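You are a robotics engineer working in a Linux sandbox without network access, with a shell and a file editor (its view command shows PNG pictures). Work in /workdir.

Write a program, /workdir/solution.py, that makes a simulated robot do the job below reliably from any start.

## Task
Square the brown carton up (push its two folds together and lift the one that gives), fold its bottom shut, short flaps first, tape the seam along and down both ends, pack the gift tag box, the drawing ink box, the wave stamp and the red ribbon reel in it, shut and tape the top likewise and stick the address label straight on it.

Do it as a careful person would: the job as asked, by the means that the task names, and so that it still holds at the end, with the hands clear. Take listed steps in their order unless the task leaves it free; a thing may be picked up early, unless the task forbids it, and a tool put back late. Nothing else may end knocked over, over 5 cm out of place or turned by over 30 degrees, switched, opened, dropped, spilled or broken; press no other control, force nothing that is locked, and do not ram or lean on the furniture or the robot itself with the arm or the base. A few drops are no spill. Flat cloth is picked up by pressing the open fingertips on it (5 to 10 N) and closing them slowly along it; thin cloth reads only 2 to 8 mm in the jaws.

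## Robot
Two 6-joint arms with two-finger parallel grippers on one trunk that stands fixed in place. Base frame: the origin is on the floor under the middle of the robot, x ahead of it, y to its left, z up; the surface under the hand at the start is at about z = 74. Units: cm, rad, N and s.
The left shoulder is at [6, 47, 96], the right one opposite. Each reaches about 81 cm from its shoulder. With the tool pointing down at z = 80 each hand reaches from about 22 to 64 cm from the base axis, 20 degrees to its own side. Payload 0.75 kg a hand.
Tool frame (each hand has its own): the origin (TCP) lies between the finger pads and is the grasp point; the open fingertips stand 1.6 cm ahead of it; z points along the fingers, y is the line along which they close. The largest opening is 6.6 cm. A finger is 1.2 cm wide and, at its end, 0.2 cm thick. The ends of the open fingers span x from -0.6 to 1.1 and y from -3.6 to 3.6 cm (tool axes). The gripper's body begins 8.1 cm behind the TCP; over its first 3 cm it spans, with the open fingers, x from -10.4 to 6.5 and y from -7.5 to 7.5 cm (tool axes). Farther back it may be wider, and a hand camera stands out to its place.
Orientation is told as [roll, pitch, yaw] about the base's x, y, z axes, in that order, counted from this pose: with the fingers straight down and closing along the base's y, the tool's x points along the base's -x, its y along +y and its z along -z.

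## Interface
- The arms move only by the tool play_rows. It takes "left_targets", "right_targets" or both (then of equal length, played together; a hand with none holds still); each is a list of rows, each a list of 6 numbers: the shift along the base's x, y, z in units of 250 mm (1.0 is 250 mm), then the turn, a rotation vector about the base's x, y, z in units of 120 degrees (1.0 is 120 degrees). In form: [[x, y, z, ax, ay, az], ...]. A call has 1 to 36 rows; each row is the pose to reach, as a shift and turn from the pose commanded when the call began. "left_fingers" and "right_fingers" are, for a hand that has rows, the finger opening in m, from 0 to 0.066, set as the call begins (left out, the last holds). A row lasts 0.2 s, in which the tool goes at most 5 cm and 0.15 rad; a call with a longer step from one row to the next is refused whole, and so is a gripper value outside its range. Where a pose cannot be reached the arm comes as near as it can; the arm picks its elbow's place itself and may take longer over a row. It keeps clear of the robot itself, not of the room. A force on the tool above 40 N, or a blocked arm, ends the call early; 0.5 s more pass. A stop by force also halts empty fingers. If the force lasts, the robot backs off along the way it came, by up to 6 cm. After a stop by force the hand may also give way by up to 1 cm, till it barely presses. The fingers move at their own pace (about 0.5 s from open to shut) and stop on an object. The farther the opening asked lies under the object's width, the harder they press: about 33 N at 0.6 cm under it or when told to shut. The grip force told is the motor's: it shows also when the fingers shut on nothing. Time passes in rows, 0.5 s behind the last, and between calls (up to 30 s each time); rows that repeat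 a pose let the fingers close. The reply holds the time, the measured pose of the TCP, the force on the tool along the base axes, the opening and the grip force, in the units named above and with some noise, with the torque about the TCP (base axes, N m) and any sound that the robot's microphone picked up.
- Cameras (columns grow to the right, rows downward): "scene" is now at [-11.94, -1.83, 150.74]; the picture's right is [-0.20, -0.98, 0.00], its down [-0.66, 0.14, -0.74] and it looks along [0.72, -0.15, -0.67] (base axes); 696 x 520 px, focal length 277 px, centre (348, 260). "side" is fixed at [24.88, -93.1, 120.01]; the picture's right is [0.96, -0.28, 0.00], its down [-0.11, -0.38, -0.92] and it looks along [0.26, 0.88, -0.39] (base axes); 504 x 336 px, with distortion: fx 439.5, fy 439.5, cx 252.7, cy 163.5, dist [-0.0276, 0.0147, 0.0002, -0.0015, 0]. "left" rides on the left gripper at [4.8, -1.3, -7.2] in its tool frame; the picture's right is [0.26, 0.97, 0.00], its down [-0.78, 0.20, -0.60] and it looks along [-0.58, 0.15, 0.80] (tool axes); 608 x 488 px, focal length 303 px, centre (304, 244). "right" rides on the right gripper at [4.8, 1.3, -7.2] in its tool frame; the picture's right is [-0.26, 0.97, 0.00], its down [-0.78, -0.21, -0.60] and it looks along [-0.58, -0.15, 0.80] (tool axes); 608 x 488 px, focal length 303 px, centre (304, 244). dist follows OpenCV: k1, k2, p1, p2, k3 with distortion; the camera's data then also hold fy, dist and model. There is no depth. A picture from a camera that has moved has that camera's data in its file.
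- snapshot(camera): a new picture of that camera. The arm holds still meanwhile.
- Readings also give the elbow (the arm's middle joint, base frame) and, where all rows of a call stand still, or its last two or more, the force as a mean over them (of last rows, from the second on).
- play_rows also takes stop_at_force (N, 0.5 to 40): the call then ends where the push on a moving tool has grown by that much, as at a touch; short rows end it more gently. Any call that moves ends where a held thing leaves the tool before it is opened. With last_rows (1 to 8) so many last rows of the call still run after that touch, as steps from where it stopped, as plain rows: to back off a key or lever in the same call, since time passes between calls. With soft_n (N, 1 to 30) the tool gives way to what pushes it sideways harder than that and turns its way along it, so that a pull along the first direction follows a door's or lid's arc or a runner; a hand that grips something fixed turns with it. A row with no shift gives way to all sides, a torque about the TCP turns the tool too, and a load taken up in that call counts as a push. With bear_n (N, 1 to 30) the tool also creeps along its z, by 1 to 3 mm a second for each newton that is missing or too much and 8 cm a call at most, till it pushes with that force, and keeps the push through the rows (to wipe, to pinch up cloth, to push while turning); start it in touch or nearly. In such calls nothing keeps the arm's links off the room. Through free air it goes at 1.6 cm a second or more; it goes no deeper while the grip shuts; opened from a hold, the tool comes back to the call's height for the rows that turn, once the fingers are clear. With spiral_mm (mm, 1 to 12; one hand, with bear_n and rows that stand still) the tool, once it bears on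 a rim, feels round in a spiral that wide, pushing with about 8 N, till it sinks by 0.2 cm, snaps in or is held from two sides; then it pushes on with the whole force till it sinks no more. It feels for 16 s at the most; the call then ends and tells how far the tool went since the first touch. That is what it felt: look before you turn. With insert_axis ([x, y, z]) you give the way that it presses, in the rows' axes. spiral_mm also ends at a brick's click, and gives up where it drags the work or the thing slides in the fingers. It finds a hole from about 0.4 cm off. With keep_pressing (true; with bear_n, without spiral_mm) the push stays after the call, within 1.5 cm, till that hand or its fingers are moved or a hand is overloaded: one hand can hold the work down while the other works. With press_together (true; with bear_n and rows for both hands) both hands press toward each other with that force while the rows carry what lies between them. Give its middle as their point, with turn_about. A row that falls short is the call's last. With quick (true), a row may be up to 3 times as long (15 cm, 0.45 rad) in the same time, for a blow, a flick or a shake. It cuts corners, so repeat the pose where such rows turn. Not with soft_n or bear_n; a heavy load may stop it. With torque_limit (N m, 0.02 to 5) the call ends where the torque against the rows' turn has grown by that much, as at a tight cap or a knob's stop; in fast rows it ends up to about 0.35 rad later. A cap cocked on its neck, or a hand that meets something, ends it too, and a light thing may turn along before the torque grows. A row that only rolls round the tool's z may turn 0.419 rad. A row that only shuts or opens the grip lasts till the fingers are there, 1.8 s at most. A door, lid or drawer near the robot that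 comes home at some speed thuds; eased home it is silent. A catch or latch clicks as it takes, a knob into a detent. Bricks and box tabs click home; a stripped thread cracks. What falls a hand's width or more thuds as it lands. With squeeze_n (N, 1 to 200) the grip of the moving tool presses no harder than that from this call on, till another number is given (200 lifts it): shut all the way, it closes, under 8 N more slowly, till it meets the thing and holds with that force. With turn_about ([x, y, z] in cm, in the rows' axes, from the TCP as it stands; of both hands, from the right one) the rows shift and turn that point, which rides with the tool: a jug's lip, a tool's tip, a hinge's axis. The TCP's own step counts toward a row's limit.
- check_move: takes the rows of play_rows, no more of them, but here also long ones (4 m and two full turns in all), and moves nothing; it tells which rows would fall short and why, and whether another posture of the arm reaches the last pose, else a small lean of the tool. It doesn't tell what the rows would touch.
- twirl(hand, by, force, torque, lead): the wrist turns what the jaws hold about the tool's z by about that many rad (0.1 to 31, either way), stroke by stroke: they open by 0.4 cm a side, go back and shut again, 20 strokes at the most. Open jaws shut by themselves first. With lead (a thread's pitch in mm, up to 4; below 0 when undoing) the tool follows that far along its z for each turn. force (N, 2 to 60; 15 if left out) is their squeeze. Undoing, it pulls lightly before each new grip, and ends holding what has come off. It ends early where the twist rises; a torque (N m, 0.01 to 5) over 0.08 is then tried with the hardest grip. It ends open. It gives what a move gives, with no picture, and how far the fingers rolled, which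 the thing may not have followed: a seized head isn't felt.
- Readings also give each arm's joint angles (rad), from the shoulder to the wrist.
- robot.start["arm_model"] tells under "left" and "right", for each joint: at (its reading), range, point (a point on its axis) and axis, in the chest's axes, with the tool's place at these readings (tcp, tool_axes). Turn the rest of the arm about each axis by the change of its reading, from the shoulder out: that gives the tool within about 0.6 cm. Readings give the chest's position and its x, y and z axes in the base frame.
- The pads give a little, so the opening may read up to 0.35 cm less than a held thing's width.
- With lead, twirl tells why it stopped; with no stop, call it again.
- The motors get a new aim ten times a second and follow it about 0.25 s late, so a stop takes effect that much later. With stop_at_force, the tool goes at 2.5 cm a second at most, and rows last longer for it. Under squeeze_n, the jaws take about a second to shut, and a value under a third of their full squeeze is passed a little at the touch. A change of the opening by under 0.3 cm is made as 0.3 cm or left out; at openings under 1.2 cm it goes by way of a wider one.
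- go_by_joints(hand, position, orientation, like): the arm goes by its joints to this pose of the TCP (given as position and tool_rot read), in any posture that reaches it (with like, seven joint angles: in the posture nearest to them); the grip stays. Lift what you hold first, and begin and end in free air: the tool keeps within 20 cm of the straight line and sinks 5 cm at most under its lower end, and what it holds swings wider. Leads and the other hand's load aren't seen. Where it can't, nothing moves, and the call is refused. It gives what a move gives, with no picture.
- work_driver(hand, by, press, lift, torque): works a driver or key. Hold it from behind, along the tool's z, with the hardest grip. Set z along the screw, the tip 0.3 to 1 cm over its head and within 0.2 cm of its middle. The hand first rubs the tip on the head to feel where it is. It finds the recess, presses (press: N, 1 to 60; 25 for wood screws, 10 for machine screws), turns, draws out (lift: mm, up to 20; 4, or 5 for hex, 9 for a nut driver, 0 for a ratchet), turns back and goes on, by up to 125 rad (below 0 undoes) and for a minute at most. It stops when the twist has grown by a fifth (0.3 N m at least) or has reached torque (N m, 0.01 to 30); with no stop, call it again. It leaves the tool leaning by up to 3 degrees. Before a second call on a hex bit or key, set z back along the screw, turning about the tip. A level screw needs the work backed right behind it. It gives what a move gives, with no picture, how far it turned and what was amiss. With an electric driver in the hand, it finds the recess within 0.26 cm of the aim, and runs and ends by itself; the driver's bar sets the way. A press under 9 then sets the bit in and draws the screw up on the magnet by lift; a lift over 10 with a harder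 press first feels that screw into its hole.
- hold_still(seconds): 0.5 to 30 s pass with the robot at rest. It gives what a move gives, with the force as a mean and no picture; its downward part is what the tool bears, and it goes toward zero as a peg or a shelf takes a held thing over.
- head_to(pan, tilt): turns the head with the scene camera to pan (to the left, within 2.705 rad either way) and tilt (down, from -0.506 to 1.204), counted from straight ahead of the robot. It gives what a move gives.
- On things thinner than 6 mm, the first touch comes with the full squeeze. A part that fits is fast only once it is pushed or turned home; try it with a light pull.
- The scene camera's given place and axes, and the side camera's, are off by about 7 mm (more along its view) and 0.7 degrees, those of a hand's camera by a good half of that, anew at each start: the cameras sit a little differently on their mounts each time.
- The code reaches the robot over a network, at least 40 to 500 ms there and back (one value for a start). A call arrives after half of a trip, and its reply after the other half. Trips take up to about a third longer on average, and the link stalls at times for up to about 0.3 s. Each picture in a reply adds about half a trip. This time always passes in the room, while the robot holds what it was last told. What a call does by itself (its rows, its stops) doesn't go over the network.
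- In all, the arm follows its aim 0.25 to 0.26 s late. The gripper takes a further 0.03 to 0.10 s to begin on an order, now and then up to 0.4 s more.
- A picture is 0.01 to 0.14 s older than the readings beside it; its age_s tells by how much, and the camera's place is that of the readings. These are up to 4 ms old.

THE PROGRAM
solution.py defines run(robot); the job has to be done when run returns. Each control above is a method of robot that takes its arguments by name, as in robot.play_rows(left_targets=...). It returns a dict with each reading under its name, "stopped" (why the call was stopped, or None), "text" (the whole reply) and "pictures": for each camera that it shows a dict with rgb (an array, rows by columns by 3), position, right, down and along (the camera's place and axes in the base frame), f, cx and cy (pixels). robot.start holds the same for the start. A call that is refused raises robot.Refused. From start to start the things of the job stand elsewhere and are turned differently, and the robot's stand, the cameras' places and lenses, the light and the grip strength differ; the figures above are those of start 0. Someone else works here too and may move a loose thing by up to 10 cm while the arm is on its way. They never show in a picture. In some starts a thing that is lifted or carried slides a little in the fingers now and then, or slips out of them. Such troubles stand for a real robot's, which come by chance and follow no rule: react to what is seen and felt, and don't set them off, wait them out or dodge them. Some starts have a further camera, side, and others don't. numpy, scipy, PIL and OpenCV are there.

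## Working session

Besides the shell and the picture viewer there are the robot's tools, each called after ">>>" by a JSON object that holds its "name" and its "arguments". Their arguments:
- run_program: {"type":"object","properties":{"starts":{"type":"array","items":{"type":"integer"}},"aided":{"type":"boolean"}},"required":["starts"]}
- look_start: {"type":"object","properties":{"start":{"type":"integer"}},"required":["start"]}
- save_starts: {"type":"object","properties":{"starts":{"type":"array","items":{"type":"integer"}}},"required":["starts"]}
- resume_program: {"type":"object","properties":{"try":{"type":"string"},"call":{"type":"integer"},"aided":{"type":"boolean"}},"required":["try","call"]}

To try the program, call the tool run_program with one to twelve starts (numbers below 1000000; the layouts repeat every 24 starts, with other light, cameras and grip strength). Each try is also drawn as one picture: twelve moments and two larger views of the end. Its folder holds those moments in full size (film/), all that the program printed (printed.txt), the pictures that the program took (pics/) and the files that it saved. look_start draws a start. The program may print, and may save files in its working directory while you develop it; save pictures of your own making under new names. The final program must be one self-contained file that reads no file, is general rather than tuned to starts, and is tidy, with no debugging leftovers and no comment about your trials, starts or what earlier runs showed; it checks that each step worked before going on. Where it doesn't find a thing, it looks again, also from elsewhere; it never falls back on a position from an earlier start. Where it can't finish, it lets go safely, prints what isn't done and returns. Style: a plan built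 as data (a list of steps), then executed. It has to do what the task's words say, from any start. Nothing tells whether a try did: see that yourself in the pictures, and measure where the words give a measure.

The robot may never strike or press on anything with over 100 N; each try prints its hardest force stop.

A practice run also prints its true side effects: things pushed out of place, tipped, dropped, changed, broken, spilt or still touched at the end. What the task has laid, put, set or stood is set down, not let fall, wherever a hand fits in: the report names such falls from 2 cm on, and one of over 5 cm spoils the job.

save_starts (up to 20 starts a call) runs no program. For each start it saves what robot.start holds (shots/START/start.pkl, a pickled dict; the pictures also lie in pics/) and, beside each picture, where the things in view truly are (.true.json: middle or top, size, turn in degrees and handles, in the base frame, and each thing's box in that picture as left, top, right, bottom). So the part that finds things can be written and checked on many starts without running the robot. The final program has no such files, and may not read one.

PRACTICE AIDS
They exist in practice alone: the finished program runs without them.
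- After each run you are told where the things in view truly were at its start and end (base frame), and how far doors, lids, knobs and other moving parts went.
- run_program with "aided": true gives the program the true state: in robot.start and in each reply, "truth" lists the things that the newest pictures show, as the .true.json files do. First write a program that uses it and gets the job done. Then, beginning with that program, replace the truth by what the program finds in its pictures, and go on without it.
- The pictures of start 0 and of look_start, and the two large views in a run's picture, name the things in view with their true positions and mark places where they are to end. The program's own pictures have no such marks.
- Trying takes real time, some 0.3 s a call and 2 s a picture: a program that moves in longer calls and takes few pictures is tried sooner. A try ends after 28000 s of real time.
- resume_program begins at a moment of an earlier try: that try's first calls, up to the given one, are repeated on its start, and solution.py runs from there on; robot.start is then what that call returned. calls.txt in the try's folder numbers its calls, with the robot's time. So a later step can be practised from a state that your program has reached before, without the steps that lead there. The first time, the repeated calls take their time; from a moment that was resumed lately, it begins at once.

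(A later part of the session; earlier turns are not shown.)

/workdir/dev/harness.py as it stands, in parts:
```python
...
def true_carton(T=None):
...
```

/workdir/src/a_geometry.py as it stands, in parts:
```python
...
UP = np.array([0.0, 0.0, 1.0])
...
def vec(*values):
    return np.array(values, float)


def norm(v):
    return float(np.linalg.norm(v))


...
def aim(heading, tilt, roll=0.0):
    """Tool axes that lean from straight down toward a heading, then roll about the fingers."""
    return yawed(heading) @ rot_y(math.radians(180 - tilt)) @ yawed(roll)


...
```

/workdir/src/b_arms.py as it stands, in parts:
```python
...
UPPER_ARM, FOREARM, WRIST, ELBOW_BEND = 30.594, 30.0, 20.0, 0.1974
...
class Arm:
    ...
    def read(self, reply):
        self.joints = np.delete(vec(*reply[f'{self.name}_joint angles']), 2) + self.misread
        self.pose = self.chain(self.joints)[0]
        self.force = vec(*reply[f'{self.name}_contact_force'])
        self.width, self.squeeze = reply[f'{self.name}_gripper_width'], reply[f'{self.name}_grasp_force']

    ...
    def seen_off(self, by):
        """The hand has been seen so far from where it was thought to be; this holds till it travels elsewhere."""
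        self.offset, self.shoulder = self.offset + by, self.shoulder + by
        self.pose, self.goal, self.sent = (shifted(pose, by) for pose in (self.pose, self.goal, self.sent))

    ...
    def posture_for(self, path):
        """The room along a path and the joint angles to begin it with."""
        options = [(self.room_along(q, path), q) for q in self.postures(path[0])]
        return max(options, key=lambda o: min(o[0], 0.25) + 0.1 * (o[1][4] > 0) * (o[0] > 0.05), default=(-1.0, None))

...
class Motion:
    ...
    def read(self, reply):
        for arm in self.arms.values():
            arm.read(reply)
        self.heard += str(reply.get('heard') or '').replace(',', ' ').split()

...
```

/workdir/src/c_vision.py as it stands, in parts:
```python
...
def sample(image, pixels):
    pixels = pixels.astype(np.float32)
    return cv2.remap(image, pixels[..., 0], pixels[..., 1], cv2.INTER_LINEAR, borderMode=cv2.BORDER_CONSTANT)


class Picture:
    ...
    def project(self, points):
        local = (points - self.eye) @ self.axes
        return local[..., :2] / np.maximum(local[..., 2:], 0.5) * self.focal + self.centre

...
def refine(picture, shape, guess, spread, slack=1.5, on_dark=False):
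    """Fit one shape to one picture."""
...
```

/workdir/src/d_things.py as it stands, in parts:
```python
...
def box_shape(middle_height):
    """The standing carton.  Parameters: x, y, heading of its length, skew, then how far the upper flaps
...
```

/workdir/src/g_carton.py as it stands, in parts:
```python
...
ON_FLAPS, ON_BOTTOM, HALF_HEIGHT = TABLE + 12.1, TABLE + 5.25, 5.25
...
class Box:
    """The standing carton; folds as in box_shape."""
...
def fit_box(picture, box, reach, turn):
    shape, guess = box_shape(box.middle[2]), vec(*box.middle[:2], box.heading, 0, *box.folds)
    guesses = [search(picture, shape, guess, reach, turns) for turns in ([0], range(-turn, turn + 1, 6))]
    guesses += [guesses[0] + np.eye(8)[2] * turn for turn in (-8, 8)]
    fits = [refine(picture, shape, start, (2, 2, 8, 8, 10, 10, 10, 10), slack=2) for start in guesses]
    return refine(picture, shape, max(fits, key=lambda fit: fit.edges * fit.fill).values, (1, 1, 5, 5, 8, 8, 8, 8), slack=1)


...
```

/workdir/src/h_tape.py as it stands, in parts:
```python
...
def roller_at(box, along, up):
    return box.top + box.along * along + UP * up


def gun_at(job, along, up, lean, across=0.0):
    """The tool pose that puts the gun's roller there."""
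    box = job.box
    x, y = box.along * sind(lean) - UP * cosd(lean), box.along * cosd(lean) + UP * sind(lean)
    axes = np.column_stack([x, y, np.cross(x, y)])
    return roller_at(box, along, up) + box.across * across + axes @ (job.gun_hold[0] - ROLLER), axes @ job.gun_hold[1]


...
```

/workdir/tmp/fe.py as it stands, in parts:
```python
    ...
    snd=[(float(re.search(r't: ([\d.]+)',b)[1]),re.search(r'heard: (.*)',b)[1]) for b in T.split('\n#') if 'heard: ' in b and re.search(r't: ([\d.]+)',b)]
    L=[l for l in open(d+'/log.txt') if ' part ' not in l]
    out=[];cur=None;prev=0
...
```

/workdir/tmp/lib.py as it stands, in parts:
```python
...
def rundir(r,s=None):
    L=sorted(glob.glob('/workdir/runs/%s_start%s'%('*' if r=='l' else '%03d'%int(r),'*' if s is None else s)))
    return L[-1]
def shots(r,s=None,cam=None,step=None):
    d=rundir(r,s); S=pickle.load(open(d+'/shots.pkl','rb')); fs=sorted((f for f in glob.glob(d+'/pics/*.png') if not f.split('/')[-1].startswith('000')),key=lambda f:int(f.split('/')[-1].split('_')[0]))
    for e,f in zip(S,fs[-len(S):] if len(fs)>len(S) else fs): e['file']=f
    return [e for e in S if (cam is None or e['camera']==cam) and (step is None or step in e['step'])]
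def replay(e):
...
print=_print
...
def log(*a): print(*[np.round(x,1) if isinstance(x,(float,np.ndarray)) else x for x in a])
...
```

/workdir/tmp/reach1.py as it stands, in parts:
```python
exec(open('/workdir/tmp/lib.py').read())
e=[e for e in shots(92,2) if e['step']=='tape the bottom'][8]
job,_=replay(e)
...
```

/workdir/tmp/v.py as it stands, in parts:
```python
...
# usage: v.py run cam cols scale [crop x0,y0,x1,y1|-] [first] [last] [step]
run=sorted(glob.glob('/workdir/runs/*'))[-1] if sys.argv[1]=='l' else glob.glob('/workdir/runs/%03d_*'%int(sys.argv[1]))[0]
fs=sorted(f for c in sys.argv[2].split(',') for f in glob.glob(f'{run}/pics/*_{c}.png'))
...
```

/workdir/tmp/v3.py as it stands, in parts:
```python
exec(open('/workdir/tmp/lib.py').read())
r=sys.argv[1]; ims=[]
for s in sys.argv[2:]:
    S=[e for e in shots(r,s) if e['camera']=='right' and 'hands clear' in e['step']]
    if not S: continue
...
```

```bash
cd /workdir && cat > tmp/v4.py <<'E'
exec(open('/workdir/tmp/lib.py').read())
for r in (92,91):
  for d in sorted(glob.glob('/workdir/runs/%03d_*'%r)):
    s=d.split('start')[1]
    S=[e for e in shots(r,s) if e['camera']=='right' and 'hands clear' in e['step']]
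    if not S: continue
    job,pic=replay(S[0]); b=job.box
    offsets = np.add.outer((-5, 0, 5), np.linspace(-0.7, 0.7, 5))[..., None] * b.across
    out=[]
    for ch in (1,0):
        for z in (-1.2,-2,-2.8,-8):
            l,m,rr=sample(pic.hue[...,ch],pic.project(roller_at(b,10.35,z)+offsets)).mean(1)
            out.append(round(100*(m-(min(l,rr) if ch else max(l,rr)))))
    print(r,s,out)
E
python3 tmp/v4.py; grep -n 'hue' src/c_vision.py | head -5
```

```text
92 10 [0, 0, 3, -5, 6, 6, 7, 9]
92 16 [0, 1, 2, 4, 6, 6, 5, 5]
92 17 [3, 2, 5, -4, 7, 6, 7, 10]
92 18 [0, 2, 1, -5, -3, -1, -2, 9]
92 2 [0, 1, 2, -5, 9, 7, 7, 8]
92 21 [3, -1, 0, -1, -1, -1, -1, 7]
92 22 [-4, 3, 4, -3, 11, 6, 5, 9]
92 23 [4, 2, 2, -4, 4, 6, 5, 8]
92 4 [3, 1, 2, -5, -2, -2, 1, 10]
92 8 [1, 2, 3, -1, 8, 6, 6, 8]
91 11 [1, 3, 3, -3, 7, 7, 6, 9]
91 13 [0, -2, 0, -2, 10, 8, 7, 10]
91 14 [-1, 3, 4, 1, 5, 6, 5, 7]
91 15 [2, 3, 4, -2, 6, 6, 5, 8]
91 17 [1, 2, 2, -1, 7, 7, 6, 7]
91 19 [7, 8, 7, 1, 5, 3, 3, 7]
91 20 [0, 2, 2, -6, 8, 7, 6, 10]
91 21 [1, 0, 2, 0, -2, -1, -1, 9]
91 23 [0, 2, 0, -4, 8, 6, 7, 9]
91 9 [1, 2, 2, -2, 7, 6, 6, 9]
4:# Hues as (log red/green, log blue/green), counted from the hue of the table top.
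27:        hue = np.dstack([logs[..., 0] - logs[..., 1], logs[..., 2] - logs[..., 1]])
28:        self.table = self._table_colour(hue) or known_table or (-0.055, -0.04, 160.0)
29:        self.hue = hue - np.float32(self.table[:2])
31:        pale = np.linalg.norm(self.hue - np.float32([0.05, 0]), axis=2) < 0.17
```

```bash
cd /workdir && cat tmp/sub.py; mkdir -p dev/old/src_092 && cp src/* dev/old/src_092/ && cat > tmp/hf.py <<'E'
exec(open('/workdir/tmp/lib.py').read())
from multiprocessing import Pool
def one(a):
    r,s=a; out=[]
    S=shots(r,s); L=[float(l.split()[0]) for l in open(rundir(r,s)+'/log.txt') if re.match(r'\d+ held ',l)]
    for t in L:
        E=[e for e in S if abs(e['t']-t)<1.5 and e['camera']=='scene']
        if not E: continue
        job,pic=replay(E[-1]); job.box.folds[:]=90
        fit=fit_box(pic,job.box,12,30); v=fit.values; row=[]
        for flap in (0,1):
            which=np.arange(4)==flap
            fs=[refine(pic,box_shape(job.box.middle[2]),vec(*v[:4],*np.where(which,f,90)),(1,1,3,3,*which*10)) for f in (52,90)]
            row.append(' '.join(f'{f.values[4+flap]:3.0f}:{f.edges*100:3.0f}' for f in fs))
        tr=true_carton(E[-1]['truth']); out.append(f'{r}/{s} {t:.0f} '+' | '.join(row)+'  '+str([x for x in tr[3].items() if 30<x[1]<86]))
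    return out
with Pool(4) as p:
    for o in p.map(one,[(92,s) for s in (4,18,21,2,8,10,16,17,22,23)]+[(91,s) for s in (9,11,13,14,15,19,20)]):
        for l in o: print(l)
E
python3 tmp/hf.py; cat > tmp/reach2.py <<'E'
exec(open('/workdir/tmp/lib.py').read())
e=[e for e in shots(92,2) if e['step']=='tape the bottom'][8]
job,_=replay(e)
span=lambda arm,p: norm(p[0]-p[1][:,2]*WRIST-arm.shoulder+arm.offset)
job.right.seen_off(-job.right.offset)
for tilt in (42,47,36):
  job.gun_hold = vec(4.7, 0, 0), aim(0, tilt + 4, 180)
  for (x,y,h) in [(44,-9,-29),(46.4,-6.6,-28)]:
    job.box=Box(vec(x,y,ON_FLAPS),h); print(tilt,x,y,h,round(span(job.right,gun_at(job,15,-3,4)),1))
for z in (ON_FLAPS,ON_BOTTOM):
  for (x,y,h) in [(44,-9,-29),(46,-7.5,-26),(44,-13,-29),(42,-9,-36)]:
    b=Box(vec(x,y,z),h)
    print(z,x,y,h,[round(job.right.posture_for([(b.top+b.along*al+UP*up-b.across*ac, aim(h+hd,t))])[0],2) for al,up,ac,hd,t in ((16,12,6,150,15),(16,6,7,150,15),(16,5,8,140,25),(17,4,6,150,25),(17,3,4,160,25))])
E
python3 tmp/reach2.py
```

```text
def sub(p,*pairs):
    p='/workdir/'+p; s=open(p).read()
    for a,b in zip(pairs[::2],pairs[1::2]):
        assert a in s,(p,a)
        s=s.replace(a,b)
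    open(p,'w').write(s)
def cut(p,a,b,new):
    p='/workdir/'+p; s=open(p).read(); i=s.index(a); j=s.index(b,i+1) if b else len(s)
    open(p,'w').write(s[:i]+new+s[j:])
92/4 630  53: 75  91: 83 |  51: 85  92: 85  []
92/4 731  55: 77  94: 81 |  55: 92  90: 79  [('fb', 53)]
92/4 957  51: 76  90: 83 |  56: 96  89: 84  [('fb', 54)]
92/4 1129  52: 93  91: 93 |  52: 78  91: 91  []
92/4 1729  52: 80  92: 95 |  52: 80  94: 97  []
92/18 648  48: 95  95:100 |  52: 80  93: 98  []
92/18 1224  52: 83  92: 99 |  52: 84  95:100  []
92/21 652  52: 76  98: 88 |  52: 57  91: 79  []
92/21 799  52: 50  88: 62 |  52: 56  95: 66  []
92/21 958  52: 66  94: 72 |  53: 55  92: 69  []
92/21 1554  52: 77  89: 95 |  52: 70  91: 95  []
92/2 494  52: 90  94: 99 |  52: 79  94: 97  []
92/2 1044  52: 89  93:100 |  52: 78  93:100  []
92/8 537  52: 90  94: 99 |  52: 84  91: 98  []
92/8 1100  52: 87  91:100 |  52: 80  95:100  []
92/10 641  49: 89  95: 96 |  52: 80  92: 94  []
92/10 1318  52: 85  91:100 |  52: 83  96:100  []
92/16 718  56: 87  94: 89 |  52: 78  93: 91  []
92/16 1289  52: 84  92:100 |  52: 87  95:100  []
92/17 716  52: 88  95: 98 |  52: 75  92: 93  []
92/17 1368  52: 86  90:100 |  52: 78  94:100  []
92/22 546  52: 91  95: 99 |  52: 82  92: 99  []
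92/22 1085  52: 81  92: 98 |  52: 79  94: 98  []
92/23 619  52: 92  94:100 |  52: 86  91:100  []
92/23 1180  52: 88  90:100 |  52: 85  95:100  []
42 44 -9 -29 55.0
42 46.4 -6.6 -28 58.1
47 44 -9 -29 56.4
47 46.4 -6.6 -28 59.5
36 44 -9 -29 53.4
36 46.4 -6.6 -28 56.5
86.1 44 -9 -29 [-1.0, 0.09, 0.32, -0.06, -1.0]
86.1 46 -7.5 -26 [-1.0, -1.0, -0.14, -1.0, -1.0]
86.1 44 -13 -29 [-0.32, 0.23, 0.4, 0.1, -1.0]
86.1 42 -9 -36 [0.2, 0.49, 0.68, 0.46, 0.23]
79.25 44 -9 -29 [0.03, 0.31, 0.48, 0.17, -1.0]
79.25 46 -7.5 -26 [-1.0, -0.15, 0.14, -1.0, -1.0]
79.25 44 -13 -29 [0.19, 0.42, 0.55, 0.28, -0.03]
79.25 42 -9 -36 [0.46, 0.65, 0.69, 0.55, 0.38]
```

```bash
cd /workdir; ls; wc -l src/*.py; cat b.sh; cat dev/harness.py
```

```text
b.sh
dev
pics
runs
shots
solution.py
src
st.sh
start0
tf.sh
tl.sh
tmp
   131 src/a_geometry.py
   348 src/b_arms.py
   287 src/c_vision.py
   105 src/d_things.py
   185 src/e_job.py
   372 src/f_handling.py
   492 src/g_carton.py
   500 src/h_tape.py
    99 src/z_plan.py
  2519 total
#!/bin/bash
# b.sh            final build;   b.sh 'python config'   dev build
cd /workdir
cat src/*.py > solution.py
if [ $# -gt 0 ]; then cat dev/harness.py >> solution.py; for a in "$@"; do if [ -f "$a" ]; then cat "$a" >> solution.py; else echo "$a" >> solution.py; fi; done; fi
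python3 -c "exec(compile(open('/workdir/solution.py').read(),'solution.py','exec'))" && wc -l solution.py


# ================= DEV HARNESS =================
import glob, pickle, os, traceback
np.set_printoptions(precision=1, suppress=True, linewidth=170)
STOP = None; FROM = None; EXTRA = None; QUIET = True
def freeze(o):
    if isinstance(o, dict): return ('#dict', [(freeze(k), freeze(v)) for k, v in o.items()])
    if isinstance(o, (list, tuple, set)): return ('#' + type(o).__name__, [freeze(v) for v in o])
    if type(o).__name__ in globals() and hasattr(o, '__dict__'): return ('#obj', type(o).__name__, freeze(o.__dict__))
    return o
def thaw(o):
    if not isinstance(o, tuple): return o
    if o[0] == '#goods': return o[1]
    if o[0] == '#dict': return {thaw(k): thaw(v) for k, v in o[1]}
    if o[0] == '#obj':
        x = object.__new__(globals()[o[1]]); x.__dict__.update(thaw(o[2])); return x
    return {'#list': list, '#tuple': tuple, '#set': set}[o[0]](thaw(v) for v in o[1])
class Spy:
    def __init__(s, robot):
        s.r = robot; s.start = robot.start; s.Refused = robot.Refused; s.n = 0; s.t = robot.start['t']; s.pics = 0
        s.truth = {t['name']: t for t in robot.start.get('truth', [])}; s.fresh = {}; s.shots = []; s.job = None; s.step = ''; s.pending = None
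    def __getattr__(s, name):
        def call(**k):
            if s.pending:
                n, st, hs = s.pending; s.pending = None
                open('trace.txt', 'a').write(re.sub(r' +', ' ', f'{n} {s.t:.0f} ' + '>'.join(st[-3:]) + ''.join(f' {h[0].upper()} {a.goal[0]} d{a.pose[0] - a.goal[0]} F{np.round(a.force)} w{a.width}' for h in hs for a in [s.job.arms[h]])).replace('[ ', '[').replace('. ', ' ').replace('.]', ']') + '\n')
            r = getattr(s.r, name)(**k); s.n += 1; s.t = r.get('t', s.t)
            if name == 'play_rows':
                s.pending = (s.n, [f.name for f in traceback.extract_stack()[:-1] if f.name not in ('go', 'run', 'execute', '<module>', '_run_code', '_run_module_as_main', 'play', '_play_till_stop', 'call')], [h for h in HANDS if h + '_targets' in k])
            if r.get('stopped'): log('STOP', r['stopped'][:120])
            odd = [x for x in r if not x.startswith(('left_', 'right_', 'chest', 'head')) and not x.startswith(('stops so', 'stopped in', 'taken')) and 'joints allow' not in x and x not in ('t', 'stopped', 'text', 'pictures', 'truth', 'heard')]
            if odd: log('ODD', s.n, name, {x: str(r[x])[:150] for x in odd})
            open('text.txt', 'a').write(f'#{s.n} {name} ' + r.get('text', '')[:1500] + '\n')
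            if r.get('heard') and 'rip' not in r['heard'] or 'snap' in str(r.get('heard')): log('heard', r['heard'])
            if name == 'snapshot':
                s.pics += 1; s.fresh = {t['name']: t for t in r.get('truth', [])}; s.truth.update(s.fresh)
                raw = {a: b for a, b in r['pictures'][k['camera']].items() if a != 'rgb'}
                s.shots.append(dict(n=s.n, t=s.t, step=s.step, camera=k['camera'], raw=raw, truth=s.fresh, job=state(s.job)))
                pickle.dump(s.shots, open('shots.pkl', 'wb'))
            return r
        return call
_print = print
def print(*a):
    _print(' '.join(map(str, a))[:110])
def state(job): return freeze({k: v for k, v in job.__dict__.items() if k != 'robot'})
def log(*a):
    t = ' '.join([f'{SPY.t:.0f}'] + [str(np.round(x, 1) if isinstance(x, (float, np.ndarray)) else x) for x in a])
    t = re.sub(r' +', ' ', t).replace('[ ', '[').replace(' ]', ']')
    open('log.txt', 'a').write(t + '\n')
    if not QUIET: print(t)
def true_carton(T=None):
    T = {k[13:]: v for k, v in (SPY.fresh if T is None else T).items() if k.startswith('brown carton')}
    a = [T[k]['now'] for k in ('left wall', 'right wall') if k in T] + [180 - T[k]['now'] for k in ('back wall',) if k in T]
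    th = math.radians(a[0]) if a else math.pi / 2
    e = vec(math.cos(th), -math.sin(th), 0); n = vec(math.sin(th), math.cos(th), 0)
    mid = {'front': -7 * e + vec(0, .175, 0), 'back': 7 * e - vec(0, .175, 0), 'left': vec(-10, 0, 0) - .175 * n, 'right': vec(10, 0, 0) + .175 * n}
    P = []
    for k, t in T.items():
        w = k.split()
        if k == '': P.append((mid['front'], t['centre']))
        elif k.endswith('wall'): P.append((mid[w[0]], t['centre']))
        elif k.endswith('flap'): P.append((mid[w[0]] + UP * (5.07 if w[0] in ('front', 'back') else 4.68) * (1 if w[1] == 'top' else -1), t['pivot']))
    if len(P) < 3: return None
    A = np.array([p[0] for p in P]); B = np.array([p[1] for p in P], float)
    K = Rotation.align_vectors(B - B.mean(0), A - A.mean(0))[0].as_matrix(); c = B.mean(0) - K @ A.mean(0)
    return c, K, math.degrees(th), {''.join(x[0] for x in k.split()[:2]): round(t['now']) for k, t in sorted(T.items()) if k.endswith('flap')}
def tc(tag='', snap=False):
    if snap: SPY.snapshot(camera='scene')
    r = true_carton()
    if r: log(tag, 'TRUE c', r[0], 'ex', round(heading_of(r[1][:, 0]), 1), 'ez', str(np.round(r[1][:, 2], 2).tolist()), 'th', round(r[2]), ' '.join(f'{k}{v}' for k, v in r[3].items() if abs(v) > 4))
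def ti(name):
    t = SPY.fresh.get(name)
    return (vec(*t['centre']), t['yaw'], t.get('tilt')) if t else None
def true_gun(T, near):
    t = T.get('blue tape gun')
    if not t: return None
    H = vec(*t['handles'][0]); d = vec(*t['centre']) - H
    def res(x):
        G = exp_rot(x)
        return [*(G @ vec(9.37, 1.8, 0) - d) * 5, math.degrees(math.acos(np.clip(G[2, 2], -1, 1))) - t['tilt'], wrap(heading_of(G[:, 0]) - t['yaw']) * math.hypot(G[0, 0], G[1, 0]) * .5]
    return H, exp_rot(least_squares(res, log_rot(near)).x)
def tg(*fit):
    job = SPY.job; box = job.box; G = job.right.pose[1] @ job.gun_hold[1].T; t = true_gun(SPY.fresh, G); c = true_carton(); B = np.array([box.along, box.across, UP])
    o = ['gun est', B @ (on_gun(job, ROLLER) - box.top), 'bank', round(math.degrees(G[2, 2]))]
    if t and c:
        ex = c[1][:, 0] * np.sign(c[1][:, 0] @ box.along); B = np.array([ex, np.cross(UP, ex), UP])
        o += ['TRUE', B @ (t[0] + t[1] @ ROLLER - c[0] - UP * 5.25), 'bank', round(math.degrees(t[1][2, 2])), 'yaw', round(math.degrees(t[1][:, 2] @ ex)), 'lean', round(math.degrees(math.atan2(t[1][:, 0] @ ex, -t[1][2, 0])))]
    log(*o, 'F', np.round(B @ job.right.force), *fit)
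def arms(tag='', hands=HANDS):
    log(tag, *[x for h in hands for a in [SPY.job.arms[h]] for x in (h[0].upper(), a.pose[0], 'd', a.pose[0] - a.goal[0], 'F', np.round(a.force), 'w', a.width)])
def run(robot):
    global SPY
    SPY = Spy(robot); job = SPY.job = Job(SPY); first = 0; saved = []
    if robot.start['t'] > 0:
        for f in sorted(glob.glob('/workdir/runs/*/steps.pkl'), reverse=True):
            hit = [e for e in pickle.load(open(f, 'rb')) if -6 < e['t'] - SPY.t < 3 and all(abs(e['p'][h] - job.arms[h].joints).max() < 0.02 for h in HANDS if len(e['p'][h]) == 6) and len(e['p']['left']) == 6]
            if hit:
                e = hit[-1]
                if FROM: e = ([x for x in hit if x['next'] == FROM] or hit)[0]
                job.__dict__.update(thaw(e['job'])); job.left, job.right = job.arms['left'], job.arms['right']; job.held = {h: v and (next(g for g in job.goods if g.name == v[0].name), v[1]) for h, v in job.held.items()}; SPY.n = e['n']
                for a in job.arms.values():
                    for k, v in Arm(a.name).__dict__.items(): a.__dict__.setdefault(k, v)
                name = FROM or e['next']; first = [p[0] for p in PLAN].index(name) if name else len(PLAN); print('resumed', f[14:17], name); break
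        else: print('NO STATE'); return
    def wrapped(i, what, act):
        def go(job, *a):
            SPY.step = what
            try: act(job, *a)
            except Exception as e:
                log('TROUBLE in', what, ':', str(e)[:150], [f.name + ':' + str(f.lineno) for f in traceback.extract_tb(e.__traceback__)[1:(4 if isinstance(e, Trouble) else 12)]]); raise
            saved.append(dict(t=SPY.t, n=SPY.n, p={h: job.arms[h].joints - job.arms[h].misread for h in HANDS}, job=state(job), next=PLAN[i + 1][0] if i + 1 < len(PLAN) else None))
            pickle.dump(saved, open('steps.pkl', 'wb')); log(f'#{SPY.n} {what}')
        return go
    last = [p[0] for p in PLAN].index(STOP) + 1 if STOP else len(PLAN)
    execute(job, [(p[0], wrapped(i, p[0], p[1]), *p[2:]) for i, p in enumerate(PLAN)][first:last])
    if EXTRA and 'hands clear' in SPY.step: EXTRA(job)
    print('pictures', SPY.pics, 'last step:', SPY.step, SPY.n)
def inspect(job):
    b = job.box
    if b is None: return
    try:
        for hand, pose in (('right', (b.top + b.along * 16 + UP * 12 - b.across * 6, aim(b.heading + 150, 15))), ('right', (b.top - b.along * 3 + UP * 13, aim(b.heading + 60, 5)))):
            job.travel({hand: pose}, job.floor, {hand: WIDEST}); job.look(hand); log('label', ti('address label')); tc()
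        job.park()
    except Trouble as e: log('inspect', e)
```

```bash
cd /workdir; cat src/g_carton.py
```

```text
# ---------------------------------------------------------------- squaring the carton

FLAT_Y, FLAT_HEADING = -16.5, 18.0
ASTRIDE = 3.0


def on_flat(tube, along, across, z=TABLE + 1.6):
    return placed(vec(along, across, 0), tube, z)


def lay_out_carton(job):
    """Slide the flat carton to where both hands reach its folds, pressing on it with the fingertips."""
    wanted = vec(max(42.5, job.edge + 8.5), FLAT_Y, FLAT_HEADING)
    for _ in range(7):
        job.park()
        tube = find_flat_carton(job.look())
        if tube is None:
            raise Trouble('the flat carton is not to be seen')
        job.tube = tube
        distance, turn = norm(tube[:2] - wanted[:2]), wanted[2] - tube[2]
        log('flat', tube); tc()
        if distance < 1.8 and abs(turn) < 6:
            return
        stages = [tube[:3] + (wanted - tube[:3]) * share for share in np.linspace(0, 1, 5)]
        spots = {'left': (-3, 6, -62, 42), 'right': (-3, -16, 45, 25)}
        ways = {hand: [tip_at(on_flat(stage, along, across), aim(heading, tilt)) for stage in stages]
                for hand, (along, across, heading, tilt) in spots.items()}
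        if job.left.posture_for(ways['left'])[0] < 0.05 or distance > 5:
            ways = {'right': [tip_at(on_flat(vec(*stage[:2], tube[2]), 0, -7), aim(45, 25)) for stage in stages]}
        job.travel({hand: [shifted(way[0], UP * 2)] + way for hand, way in ways.items()}, job.floor, dict.fromkeys(ways, 0))
        drag(job, ways, 7)
    raise Trouble('the flat carton does not slide into place')


def fold_point(tube, angle):
    """The outside of the upper right fold when the side walls stand at this angle."""
    across = -LENGTH / 2 - WIDTH * cosd(angle) - np.interp(angle, (0, 90, 150), (0.3, 0.2, 0))
    return on_flat(tube, 0, across, TABLE + BOARD + WIDTH * sind(angle) + np.interp(angle, (2, 40, 90), (-0.1, 0.2, 0.35)))


def right_hand_at(tube, point, tilt, width):
    """The right hand leaning to the left, with its front fingertip at a point and the other one behind and below it."""
    front = level(tube[2] + 90) * cosd(tilt) + UP * sind(tilt)
    return tip_at(point - front * (width / 2 + 0.1), aim(tube[2] + 90, tilt, -90))


def astride(tube, angle, back=0.0, above=0.0):
    """The right hand with one fingertip on the top wall and the other finger against the fold."""
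    tilt = np.interp(angle, (90, 150), (42, 22))
    overlap = ASTRIDE * (cosd(tilt) + sind(tilt) / tand(max(angle, 90 - tilt)))
    point = at_height(fold_point(tube, angle), TABLE + 2 * BOARD + WIDTH * sind(angle) + above)
    return right_hand_at(tube, point + level(tube[2] + 90) * (overlap - back), tilt, ASTRIDE)


def facing_fold(tube, angle, distance):
    """The open right hand with the fold midway between its fingertips, so far ahead of them."""
    axes = aim(tube[2] + 90, 42, -90)
    return tip_at(fold_point(tube, angle) - axes[:, 2] * distance, axes)


def left_stop(tube, tilt, back=0.0):
    """The left fingertips on the table at the lower left fold."""
    return tip_at(on_flat(tube, 0, LENGTH / 2 + 0.4 + back, TABLE + 0.1), aim(FLAT_HEADING - 100, tilt, -90))


def wall_angle(job, reach=4, turns=(0,)):
    """Find the carton lying on its side; returns how far its side walls stand open."""
    picture = job.look()
    fits = [locate(picture, tube_shape, vec(*job.tube[:3], angle, TABLE), reach, turns, (2, 2, 5, 12, 0)) for angle in (2, 18, 34, 55, 76, 94)]
    fit = max(fits, key=lambda fit: fit.edges * fit.fill)
    fit = refine(picture, tube_shape, fit.values, (1, 1, 3, 8, 0), slack=1)
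    log('tube', fit.values, fit.edges, fit.fill, fit.shown); tc()
    if not fit.good or fit.edges < 0.65:
        raise Trouble('the carton is not to be seen')
    job.tube = fit.values
    job.floor = max(LOW_FLOOR, TABLE + WIDTH * sind(min(job.tube[3], 90)) + 4)
    return job.tube[3]


def find_tube(job):
    job.park()
    return wall_angle(job, 13, range(-40, 41, 8))


def lift_fold(job):
    """Push the two folds of the flat carton together and lift the right one, till it stays somewhat open."""
    tube = job.tube
    leftward, stop = level(tube[2] + 90), left_stop(tube, 31)
    first = right_hand_at(tube, fold_point(tube, 2), 32, 1.3)
    first = shifted(first, UP * (TABLE + TIP * cosd(32) + 0.85 * sind(32) - first[0][2]))
    outside = {'left': left_stop(tube, 31, 1.7), 'right': shifted(first, -leftward * 1.7)}
    job.travel({'left': [shifted(outside['left'], UP * 4), stop, left_stop(tube, 43)],
                'right': [shifted(outside['right'], UP * 4)] + [astride(tube, angle) for angle in (10, 60, 110, 140)]},
               LOW_FLOOR, {'left': 0, 'right': 1.3})
    job.settle(*HANDS)
    job.press(outside, 2)
    job.move({'left': stop, 'right': first}, speed=2, hold=1, push={'left': -leftward * 3 - UP * 3, 'right': leftward * 3 - UP})
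    job.stay(HANDS, 6, push={'left': -leftward * 17 - UP * 7, 'right': leftward * 17})
    arms('folds')
    job.floor = TABLE + WIDTH + 4
    for angle, force, speed in ((7, 17, 2), (14, 13, 2.5), (25, 11, 3), (40, 9, 4), (55, 7, 4), (68, 6, 4), (45, 2, 6)):
        push = unit(stop[0] - fold_point(tube, angle)) * force
        job.move({'left': stop, 'right': right_hand_at(tube, fold_point(tube, angle), 32, 1.3)}, speed=speed, hold=1,
                 push={'left': -at_height(push, 0) - UP * 6, 'right': push})
    job.move({'right': right_hand_at(tube, fold_point(tube, 20) - leftward * 2, 32, 1.3)}, speed=6, push={'right': NONE})
    job.stay(['left'], 2, push={'left': NONE})
    job.move({'left': shifted(stop, leftward * 3 + UP * 5), 'right': facing_fold(tube, 25, 7)}, fingers={'right': 5.5})
    if wall_angle(job, 10) < 10:
        raise Trouble('the fold has not lifted')


def push_back(job):
    """Push the carton back to the right where it has crept away."""
    tube = job.tube
    way = [left_stop(tube, 45, back) for back in (2.5, FLAT_Y - tube[1])]
    job.travel({'left': [shifted(way[0], UP * 3)] + way}, job.floor, {'left': 0})
    job.settle('left')
    job.press({'left': way[0]}, 2)
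    job.move({'left': way[1]}, speed=5, hold=1, push={'left': NONE})
    job.move({'left': shifted(left_stop(tube, 45, FLAT_Y - tube[1] + 4), UP * 3)}, speed=8)
    tube[:2] += level(tube[2] + 90)[:2] * (FLAT_Y - tube[1])


def straddle_fold(job):
    """Put the left hand at the lower left fold as a stop, and the right one astride the upper right fold."""
    tube = job.tube
    angle, stop = tube[3], left_stop(tube, 43)
    job.travel({'left': [shifted(left_stop(tube, 43, 2), UP * 4), stop],
                'right': [facing_fold(tube, angle, 5)] + [astride(tube, stage) for stage in (angle, 90, 140)]},
               job.floor, {'left': 0, 'right': 5.5})
    job.settle(*HANDS)
    job.press({'left': left_stop(tube, 43, 2)}, 2)
    job.move({'left': stop, 'right': facing_fold(tube, angle, 1)}, speed=4, push={'left': -UP * 2})
    job.move({'right': facing_fold(tube, angle, -1.5)}, speed=4)
    job.move({'right': astride(tube, angle, 0.5)}, speed=3, fingers={'right': ASTRIDE})


def push_open(job):
    """Push the side walls upright, then bear on the top so that the carton stays without the stop."""
    tube, arm = job.tube, job.right
    leftward, stop = level(tube[2] + 90), left_stop(tube, 43)

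    def push_to(angle):
        force = np.interp(angle, (20, 60), (7, 5))
        job.move({'left': stop, 'right': astride(tube, angle)}, speed=4,
                 push={'left': -leftward * force - UP * 2, 'right': leftward * force - UP * np.interp(angle, (30, 86), (1, 8))})
        arms(f'{angle:.0f}')

    job.floor = TABLE + WIDTH + 4
    for angle in np.linspace(tube[3], 92, math.ceil(abs(92 - tube[3]) / 15) + 1):
        push_to(angle)
    seen = wall_angle(job)
    if seen < 70:
        raise Trouble('the side walls have not come up')
    if seen < 88:
        angle += 92 - seen
        push_to(angle)
    for _ in range(6):
        job.stay(HANDS, 3, push={'left': NONE, 'right': leftward * 5 - UP * 12})
        arms('bear', ['right'])
        if arm.force[2] > 17:
            break
        arm.trim = arm.trim - UP * np.clip((21 - arm.force[2]) / 15, 0.3, 0.8)
    job.move({'left': [shifted(stop, leftward + UP * 0.7), shifted(stop, leftward * 14 + UP * 12)]}, speed=12)
    job.tube = tube
    arms('left off'); tc(snap=True)
    return angle


def bend(job, angle):
    """Bend the carton past square as far as it goes and let it spring back."""
    tube, arm = job.tube, job.right
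    for stage in np.linspace(angle, 139, 6)[1:]:
        arm.trim = arm.trim * np.interp(stage, (110, 135), (1, 0.6))
        push = level(tube[2] + 90) * np.interp(stage, (90, 115), (5, 2)) - UP * np.interp(stage, (100, 135), (12, 9))
        job.move({'right': astride(tube, stage)}, speed=5, push={'right': push})
        arms(f'{stage:.0f}', ['right'])
    job.stay(['right'], 15)
    arms('over', ['right']); tc(snap=True)
    arm.trim = NONE
    job.move({'right': [astride(tube, 139 - 54 * share, 1.5 * share, 2 * share) for share in np.linspace(0.2, 1, 5)]},
             speed=7, push={'right': NONE}, fingers={'right': 5})
    job.move({'right': facing_fold(tube, 88, 7)}, fingers={'right': WIDEST})


def square_carton(job):
    for _ in range(7):
        angle = find_tube(job)
        if angle > 85:
            return
        if job.tube[1] > FLAT_Y + 9:
            push_back(job)
            continue
        if angle < 10:
            lift_fold(job)
        straddle_fold(job)
        bend(job, push_open(job))
    raise Trouble('the carton does not stay square')


# ---------------------------------------------------------------- turning the carton

ON_FLAPS, ON_BOTTOM, HALF_HEIGHT = TABLE + 12.1, TABLE + 5.25, 5.25


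@dataclass
class Box:
    """The standing carton; folds as in box_shape."""
    middle: np.ndarray
    heading: float
    skew: float = 0.0
    folds: np.ndarray = field(default_factory=lambda: np.zeros(4))

    @property
    def along(self):
        return level(self.heading)

    @property
    def across(self):
        return level(self.heading + 90)

    @property
    def top(self):
        return self.middle + UP * HALF_HEIGHT

    @property
    def on_flaps(self):
        return self.middle[2] > ON_BOTTOM + 1

    def hinge(self, flap):
        """The middle of an upper flap's hinge and the way out of the carton there."""
        sign, across = (1, -1)[flap % 2], level(self.heading + 90 - self.skew)
        if flap < 2:
            return self.middle + across * sign * (WIDTH + BOARD) / 2 + UP * LONG_HINGE, self.across * sign
        return self.middle + self.along * sign * (LENGTH + BOARD) / 2 + UP * SHORT_HINGE, np.cross(across, UP) * sign


def fit_box(picture, box, reach, turn):
    shape, guess = box_shape(box.middle[2]), vec(*box.middle[:2], box.heading, 0, *box.folds)
    guesses = [search(picture, shape, guess, reach, turns) for turns in ([0], range(-turn, turn + 1, 6))]
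    guesses += [guesses[0] + np.eye(8)[2] * turn for turn in (-8, 8)]
    fits = [refine(picture, shape, start, (2, 2, 8, 8, 10, 10, 10, 10), slack=2) for start in guesses]
    return refine(picture, shape, max(fits, key=lambda fit: fit.edges * fit.fill).values, (1, 1, 5, 5, 8, 8, 8, 8), slack=1)


def is_clear(fit):
    log('box', fit.values, fit.edges, fit.fill, fit.shown); tc()
    return fit.good and fit.edges > 0.65


def find_box(job, park=HANDS):
    if park:
        job.park(*park)
    for reach, turn in ((12, 30), (28, 84)):
        fit = fit_box(job.look(), job.box, reach, turn)
        if is_clear(fit):
            break
    if not fit.good:
        raise Trouble('the carton is not to be seen')
    job.box = Box(at_height(fit.values, job.box.middle[2]), fit.values[2], fit.values[3], fit.values[4:])
    job.floor = job.box.middle[2] + LONG_HINGE + FLAP * max(0, *map(cosd, job.box.folds)) + 2.5
    return job.box


def check_unmoved(job):
    """With the hands nearly there, make sure that the carton still stands where it was seen."""
    box = job.box
    fit = fit_box(job.look(), box, 12, 30)
    if is_clear(fit) and (norm(fit.values[:2] - box.middle[:2]) > 2.5 or abs(fit.values[2] - box.heading) > 10):
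        raise Trouble('the carton has been moved')


def work_spot(job, y):
    return vec(np.clip(job.edge + 9.5, 43.5, 44.5), y, 0)


def tip_up(job):
    """Pinch the near flap of the top wall and swing the carton up by a quarter turn."""
    tube = job.tube
    middle, end = on_flat(tube, 0, -WIDTH / 2 * cosd(tube[3]), TABLE + BOARD + WIDTH / 2), work_spot(job, -14.5)
    pinch = yawed(tube[2]) @ vec(-10.7, -1 - WIDTH / 2 * cosd(tube[3]), 7.25)

    def pose(turn, clear=0.0, back=0.0):
        axes = yawed((20 - tube[2]) * turn / 90) @ about(level(tube[2] + 90), turn)
        height = TABLE + clear + (ON_FLAPS - TABLE) * sind(turn) + (BOARD + WIDTH / 2) * cosd(turn)
        return at_height(middle + (end - middle) * turn / 90, height) + axes @ (pinch - level(tube[2]) * back), axes @ aim(tube[2] + 50, 90, 90)

    carry = [pose(turn, 3) for turn in range(0, 91, 15)]
    job.travel({'right': [pose(0, back=5), pose(0)] + carry + [pose(90, -0.3)]}, job.floor, {'right': 4.5})
    job.settle('right')
    job.move({'right': pose(0)}, speed=6, hold=1)
    job.grip('right', 0, 4, squeeze_n=200)
    arms('pinched', ['right']); tc(snap=True)
    if not 0.05 < job.right.width < 0.8:
        raise Trouble('the flap is not in the fingers')
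    job.box, job.floor = Box(at_height(end, ON_FLAPS), -70), ON_FLAPS + 15
    job.move({'right': carry[:4]}, speed=7, spin=0.4); tc('half', True)
    job.move({'right': carry[4:]}, speed=7, spin=0.4, hold=1); tc('up', True)
    job.move({'right': pose(90, -0.3)}, speed=3, hold=2)
    job.grip('right', 3.5, 3)
    job.move({'right': pose(90, back=5)}, speed=8)


def stands(job):
    job.park()
    return job.box is not None and is_clear(fit_box(job.look(), job.box, 12, 30))


def stand_up(job):
    for _ in range(4):
        if stands(job):
            job.tube = None
            return
        job.box = None
        square_carton(job)
        tip_up(job)
    raise Trouble('the carton does not stand')


def each_hand(pairs):
    return {hand: [pair[hand] for pair in pairs] for hand in pairs[0]}


def swinging_way(box, shift, turn, flap, roll, lean):
    """From above an upper flap down to where it is pinched, then along with the carton.  lean: the hand's, in the flap's plane."""
    (hinge, outward), fold = box.hinge(flap), box.folds[flap]
    rise = UP * cosd(fold) - outward * sind(fold)
    axes = about(outward * cosd(fold) + UP * sind(fold), lean) @ aim(heading_of(outward), fold, roll)
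    way = [(box.middle + shift * share + yawed(turn * share) @ (hinge - box.middle + rise * (FLAP - 2)), yawed(turn * share) @ axes)
           for share in np.linspace(0, 1, 7)]
    return [shifted(way[0], rise * 5), *way, shifted(way[-1], yawed(turn) @ rise * 5)]


def swing(job, spot, heading, flap):
    """Pinch a standing flap, this one if it can be reached, and slide the carton to a spot and a heading."""
    box = job.box
    shift, turn = at_height(spot - box.middle, 0), heading - box.heading
    flaps = [k for k in dict.fromkeys((flap, 1, 0, 2, 3)) if box.folds[k] < (60 if k < 2 else 20)]
    options = []
    for k, hand, roll, lean in itertools.product(flaps, HANDS, (90, -90), (0, 20, -20)):
        way = swinging_way(box, shift, turn, k, roll, lean)
        room = job.arms[hand].posture_for(way)[0]
        liking = 1 + (k == flap) + (hand == 'right') + 3 * (box.folds[k] < 20) + 0.5 * (lean == 0)
        options.append((min(room, 0.4) + (room > 0.02) * liking, hand, way, 6.2 if box.folds[k] < 20 else 4.5))
    _, hand, way, opening = max(options, key=lambda option: option[0])
    job.travel({hand: way}, job.floor, {hand: opening})
    job.settle(hand)
    job.move({hand: way[1]}, speed=8)
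    job.grip(hand, 0, 4, squeeze_n=200)
    log('pinch', hand, job.arms[hand].width)
    if not 0.05 < job.arms[hand].width < 0.8:
        raise Trouble('the flap is not in the fingers')
    job.box = Box(box.middle + shift, heading, box.skew, box.folds)
    job.move({hand: way[2:-1]}, speed=8, spin=0.5, hold=1)
    job.settle(hand, within=0.5, free=(1, 1, 0))
    job.grip(hand, 3, 2)
    job.move({hand: way[-1]})


def is_placed(job, y, heading, slack):
    return norm((job.box.middle - work_spot(job, y))[:2]) < slack and abs(job.box.heading - heading) < 2.5 * slack


def bring_box(job, y, heading, flap, slacks=(1.8, 2.7, 3.2, 3.5)):
    for slack in slacks:
        box = find_box(job)
        if is_placed(job, y, heading, slack):
            return box
        swing(job, work_spot(job, y), heading, flap)
    raise Trouble('the carton does not come into place')


def turn_round(job):
    """Turn the carton till its ends face the hands, and count its sides from there."""
    box = bring_box(job, -14.5, 110, 3)
    box.heading, box.folds = box.heading - 180, box.folds[[1, 0, 3, 2]]


# ---------------------------------------------------------------- folding

def fold_in(job, flaps, tilt, left_turn, force, folding):
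    """Fold in one or both of two opposite flaps.  folding: the hands that fold; one that does not stops the carton at the wall."""
    hinges = dict(zip(HANDS, map(job.box.hinge, flaps)))
    rests = {hand: min(0, job.box.folds[flap]) for hand, flap in zip(HANDS, flaps)}
    first = min(rests[hand] for hand in folding)

    def on_flap(hand, angle, clear=0.4, share=1.0):
        (hinge, outward), radius = hinges[hand], np.interp(angle, (0, 60, 95), (5.8, 4.9, 4.6)) * share
        return tip_at(hinge + UP * (radius * cosd(angle) + clear * sind(angle)) - outward * (radius * sind(angle) - clear * cosd(angle)),
                      aim(heading_of(-outward) + left_turn * (hand == 'left'), tilt))

    def hands(angle, clear=0.4, drift=NONE):
        return {hand: shifted(on_flap(hand, angle, clear), drift) if hand in folding else on_flap(hand, 0, clear - 0.1, 0) for hand in HANDS}

    def lag(hand):
        return (job.arms[hand].pose[0] - job.arms[hand].goal[0]) @ hinges[hand][1]

    def keep_up():
        """Trim the commands till the soft joints have caught up."""
        for _ in range(3):
            if sum(map(lag, HANDS)) > 3 or max(norm(arm.force) for arm in job.arms.values()) > 13 + 2.2 * force:
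                job.move(outside, speed=6, push=dict.fromkeys(HANDS, NONE))
                raise Trouble('the flaps do not give')
            if max(map(lag, HANDS)) < 0.5:
                return
            for hand, arm in job.arms.items():
                arm.catch_up((1, 1, hand in folding))
            job.stay(HANDS, 2)

    outside = {hand: on_flap(hand, rests[hand], 3) for hand in HANDS}
    job.travel(each_hand([outside, hands(first), hands(45), hands(98)]), job.floor, {'right': 5.4, 'left': 0 if left_turn else 5.4})
    job.settle(*HANDS)
    check_unmoved(job)
    job.move(hands(first), speed=6)
    for angle in [*np.arange(75, first, -15)[::-1], 98]:
        pressing = force * np.interp(angle - first, (0, 35), (0.3, 1))
        drift = sum((hinges[hand][1] * max(0, lag(hand)) for hand in HANDS if hand not in folding), NONE)
        job.move(hands(angle, drift=drift * (angle < 70)), speed=4, hold=1,
                 push={hand: -pressing * (outward * cosd(angle) + UP * sind(angle) * (hand in folding)) for hand, (_, outward) in hinges.items()})
        if angle < 90:
            keep_up()
        for arm in job.arms.values():
            arm.trim = arm.trim * np.interp(angle, (30, 45, 60, 75), (1, 0.75, 0.5, 0))
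    job.stay(HANDS, 8)
    arms('folded'); tc(snap=True)
    job.move(each_hand([hands(70, 1.5), hands(45, 2)]), speed=8, push=dict.fromkeys(HANDS, NONE))
    job.box.folds[[flap for hand, flap in zip(HANDS, flaps) if hand in folding]] = 50


def crease(job, flap):
    """Straddle an end wall and pinch its half-folded flap far down, so that it springs back to level; False if it did not go."""
    box = job.box
    hinge, outward = box.hinge(flap)

    def pose(width, height):
        return tip_at(hinge + box.across * 1.2 - outward * (width / 2 - max(0.3, width - 3.2)) + UP * height, aim(box.heading + 90, 8))

    job.travel({'right': [pose(4.5, 8), pose(4.5, -3.5)]}, job.floor, {'right': 4.5})
    job.settle('right')
    job.move({'right': [pose(4.5, 4), pose(4.5, -3.5)]}, speed=6)
    for width, rows in ((3.4, 2), (2.1, 10)):
        job.move({'right': pose(width, -3.5)}, fingers={'right': width}, hold=rows, squeeze_n=14)
    arms('crease', ['right']); tc(snap=True)
    creased = job.right.width < 2.7 and job.right.pose[0][2] - job.right.goal[0][2] < 1.8
    job.move({'right': pose(4.5, -3.5)}, fingers={'right': 4.5}, hold=1)
    job.move({'right': pose(4.5, 6)}, speed=10)
    return creased


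def crease_short_flaps(job):
    for flap in (2, 3):
        for _ in range(4):
            before = job.box.middle
            creased = crease(job, flap)
            if norm(find_box(job).middle - before) < 2.5 and creased:
                job.box.folds[flap] = 88
                break
        else:
            raise Trouble('a short flap does not go down')


def fold_short_flaps(job):
    for _ in range(3):
        before = bring_box(job, -14.5, -70, 1).middle
        fold_in(job, (3, 2), 58, 0, 3.5, HANDS)
        if norm(find_box(job).middle - before) < 2.5:
            return crease_short_flaps(job)
    raise Trouble('the carton slides away from the hands')


def see_long_flap(job, flap):
    """How far a long flap has stayed folded in."""
    box, picture, which = find_box(job), job.look(), np.arange(4) == flap
    fits = [refine(picture, box_shape(box.middle[2]), vec(*box.middle[:2], box.heading, box.skew, *np.where(which, fold, box.folds)),
                   (1, 1, 3, 3, *which * 10)) for fold in range(-25, 90, 25)]
    log('flaps', *[(round(fit.values[4 + flap]), round(fit.edges * 100)) for fit in fits])
    box.folds = max(fits, key=lambda fit: fit.edges).values[4:]
    return box.folds[flap]


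def fold_long_flap(job, flap, slacks):
    """The near flap comes first: half sprung back, it keeps the short flaps out of the far one's way."""
    if job.box.heading > -50:
        see_long_flap(job, flap)
    for enough in (43, 43, 40, 37):
        bring_box(job, -9, -29, 1, slacks)
        fold_in(job, (0, 1), 52, 25, 7.5, (HANDS[flap],))
        if see_long_flap(job, flap) > enough:
            return
    raise Trouble('a long flap still stands')
```

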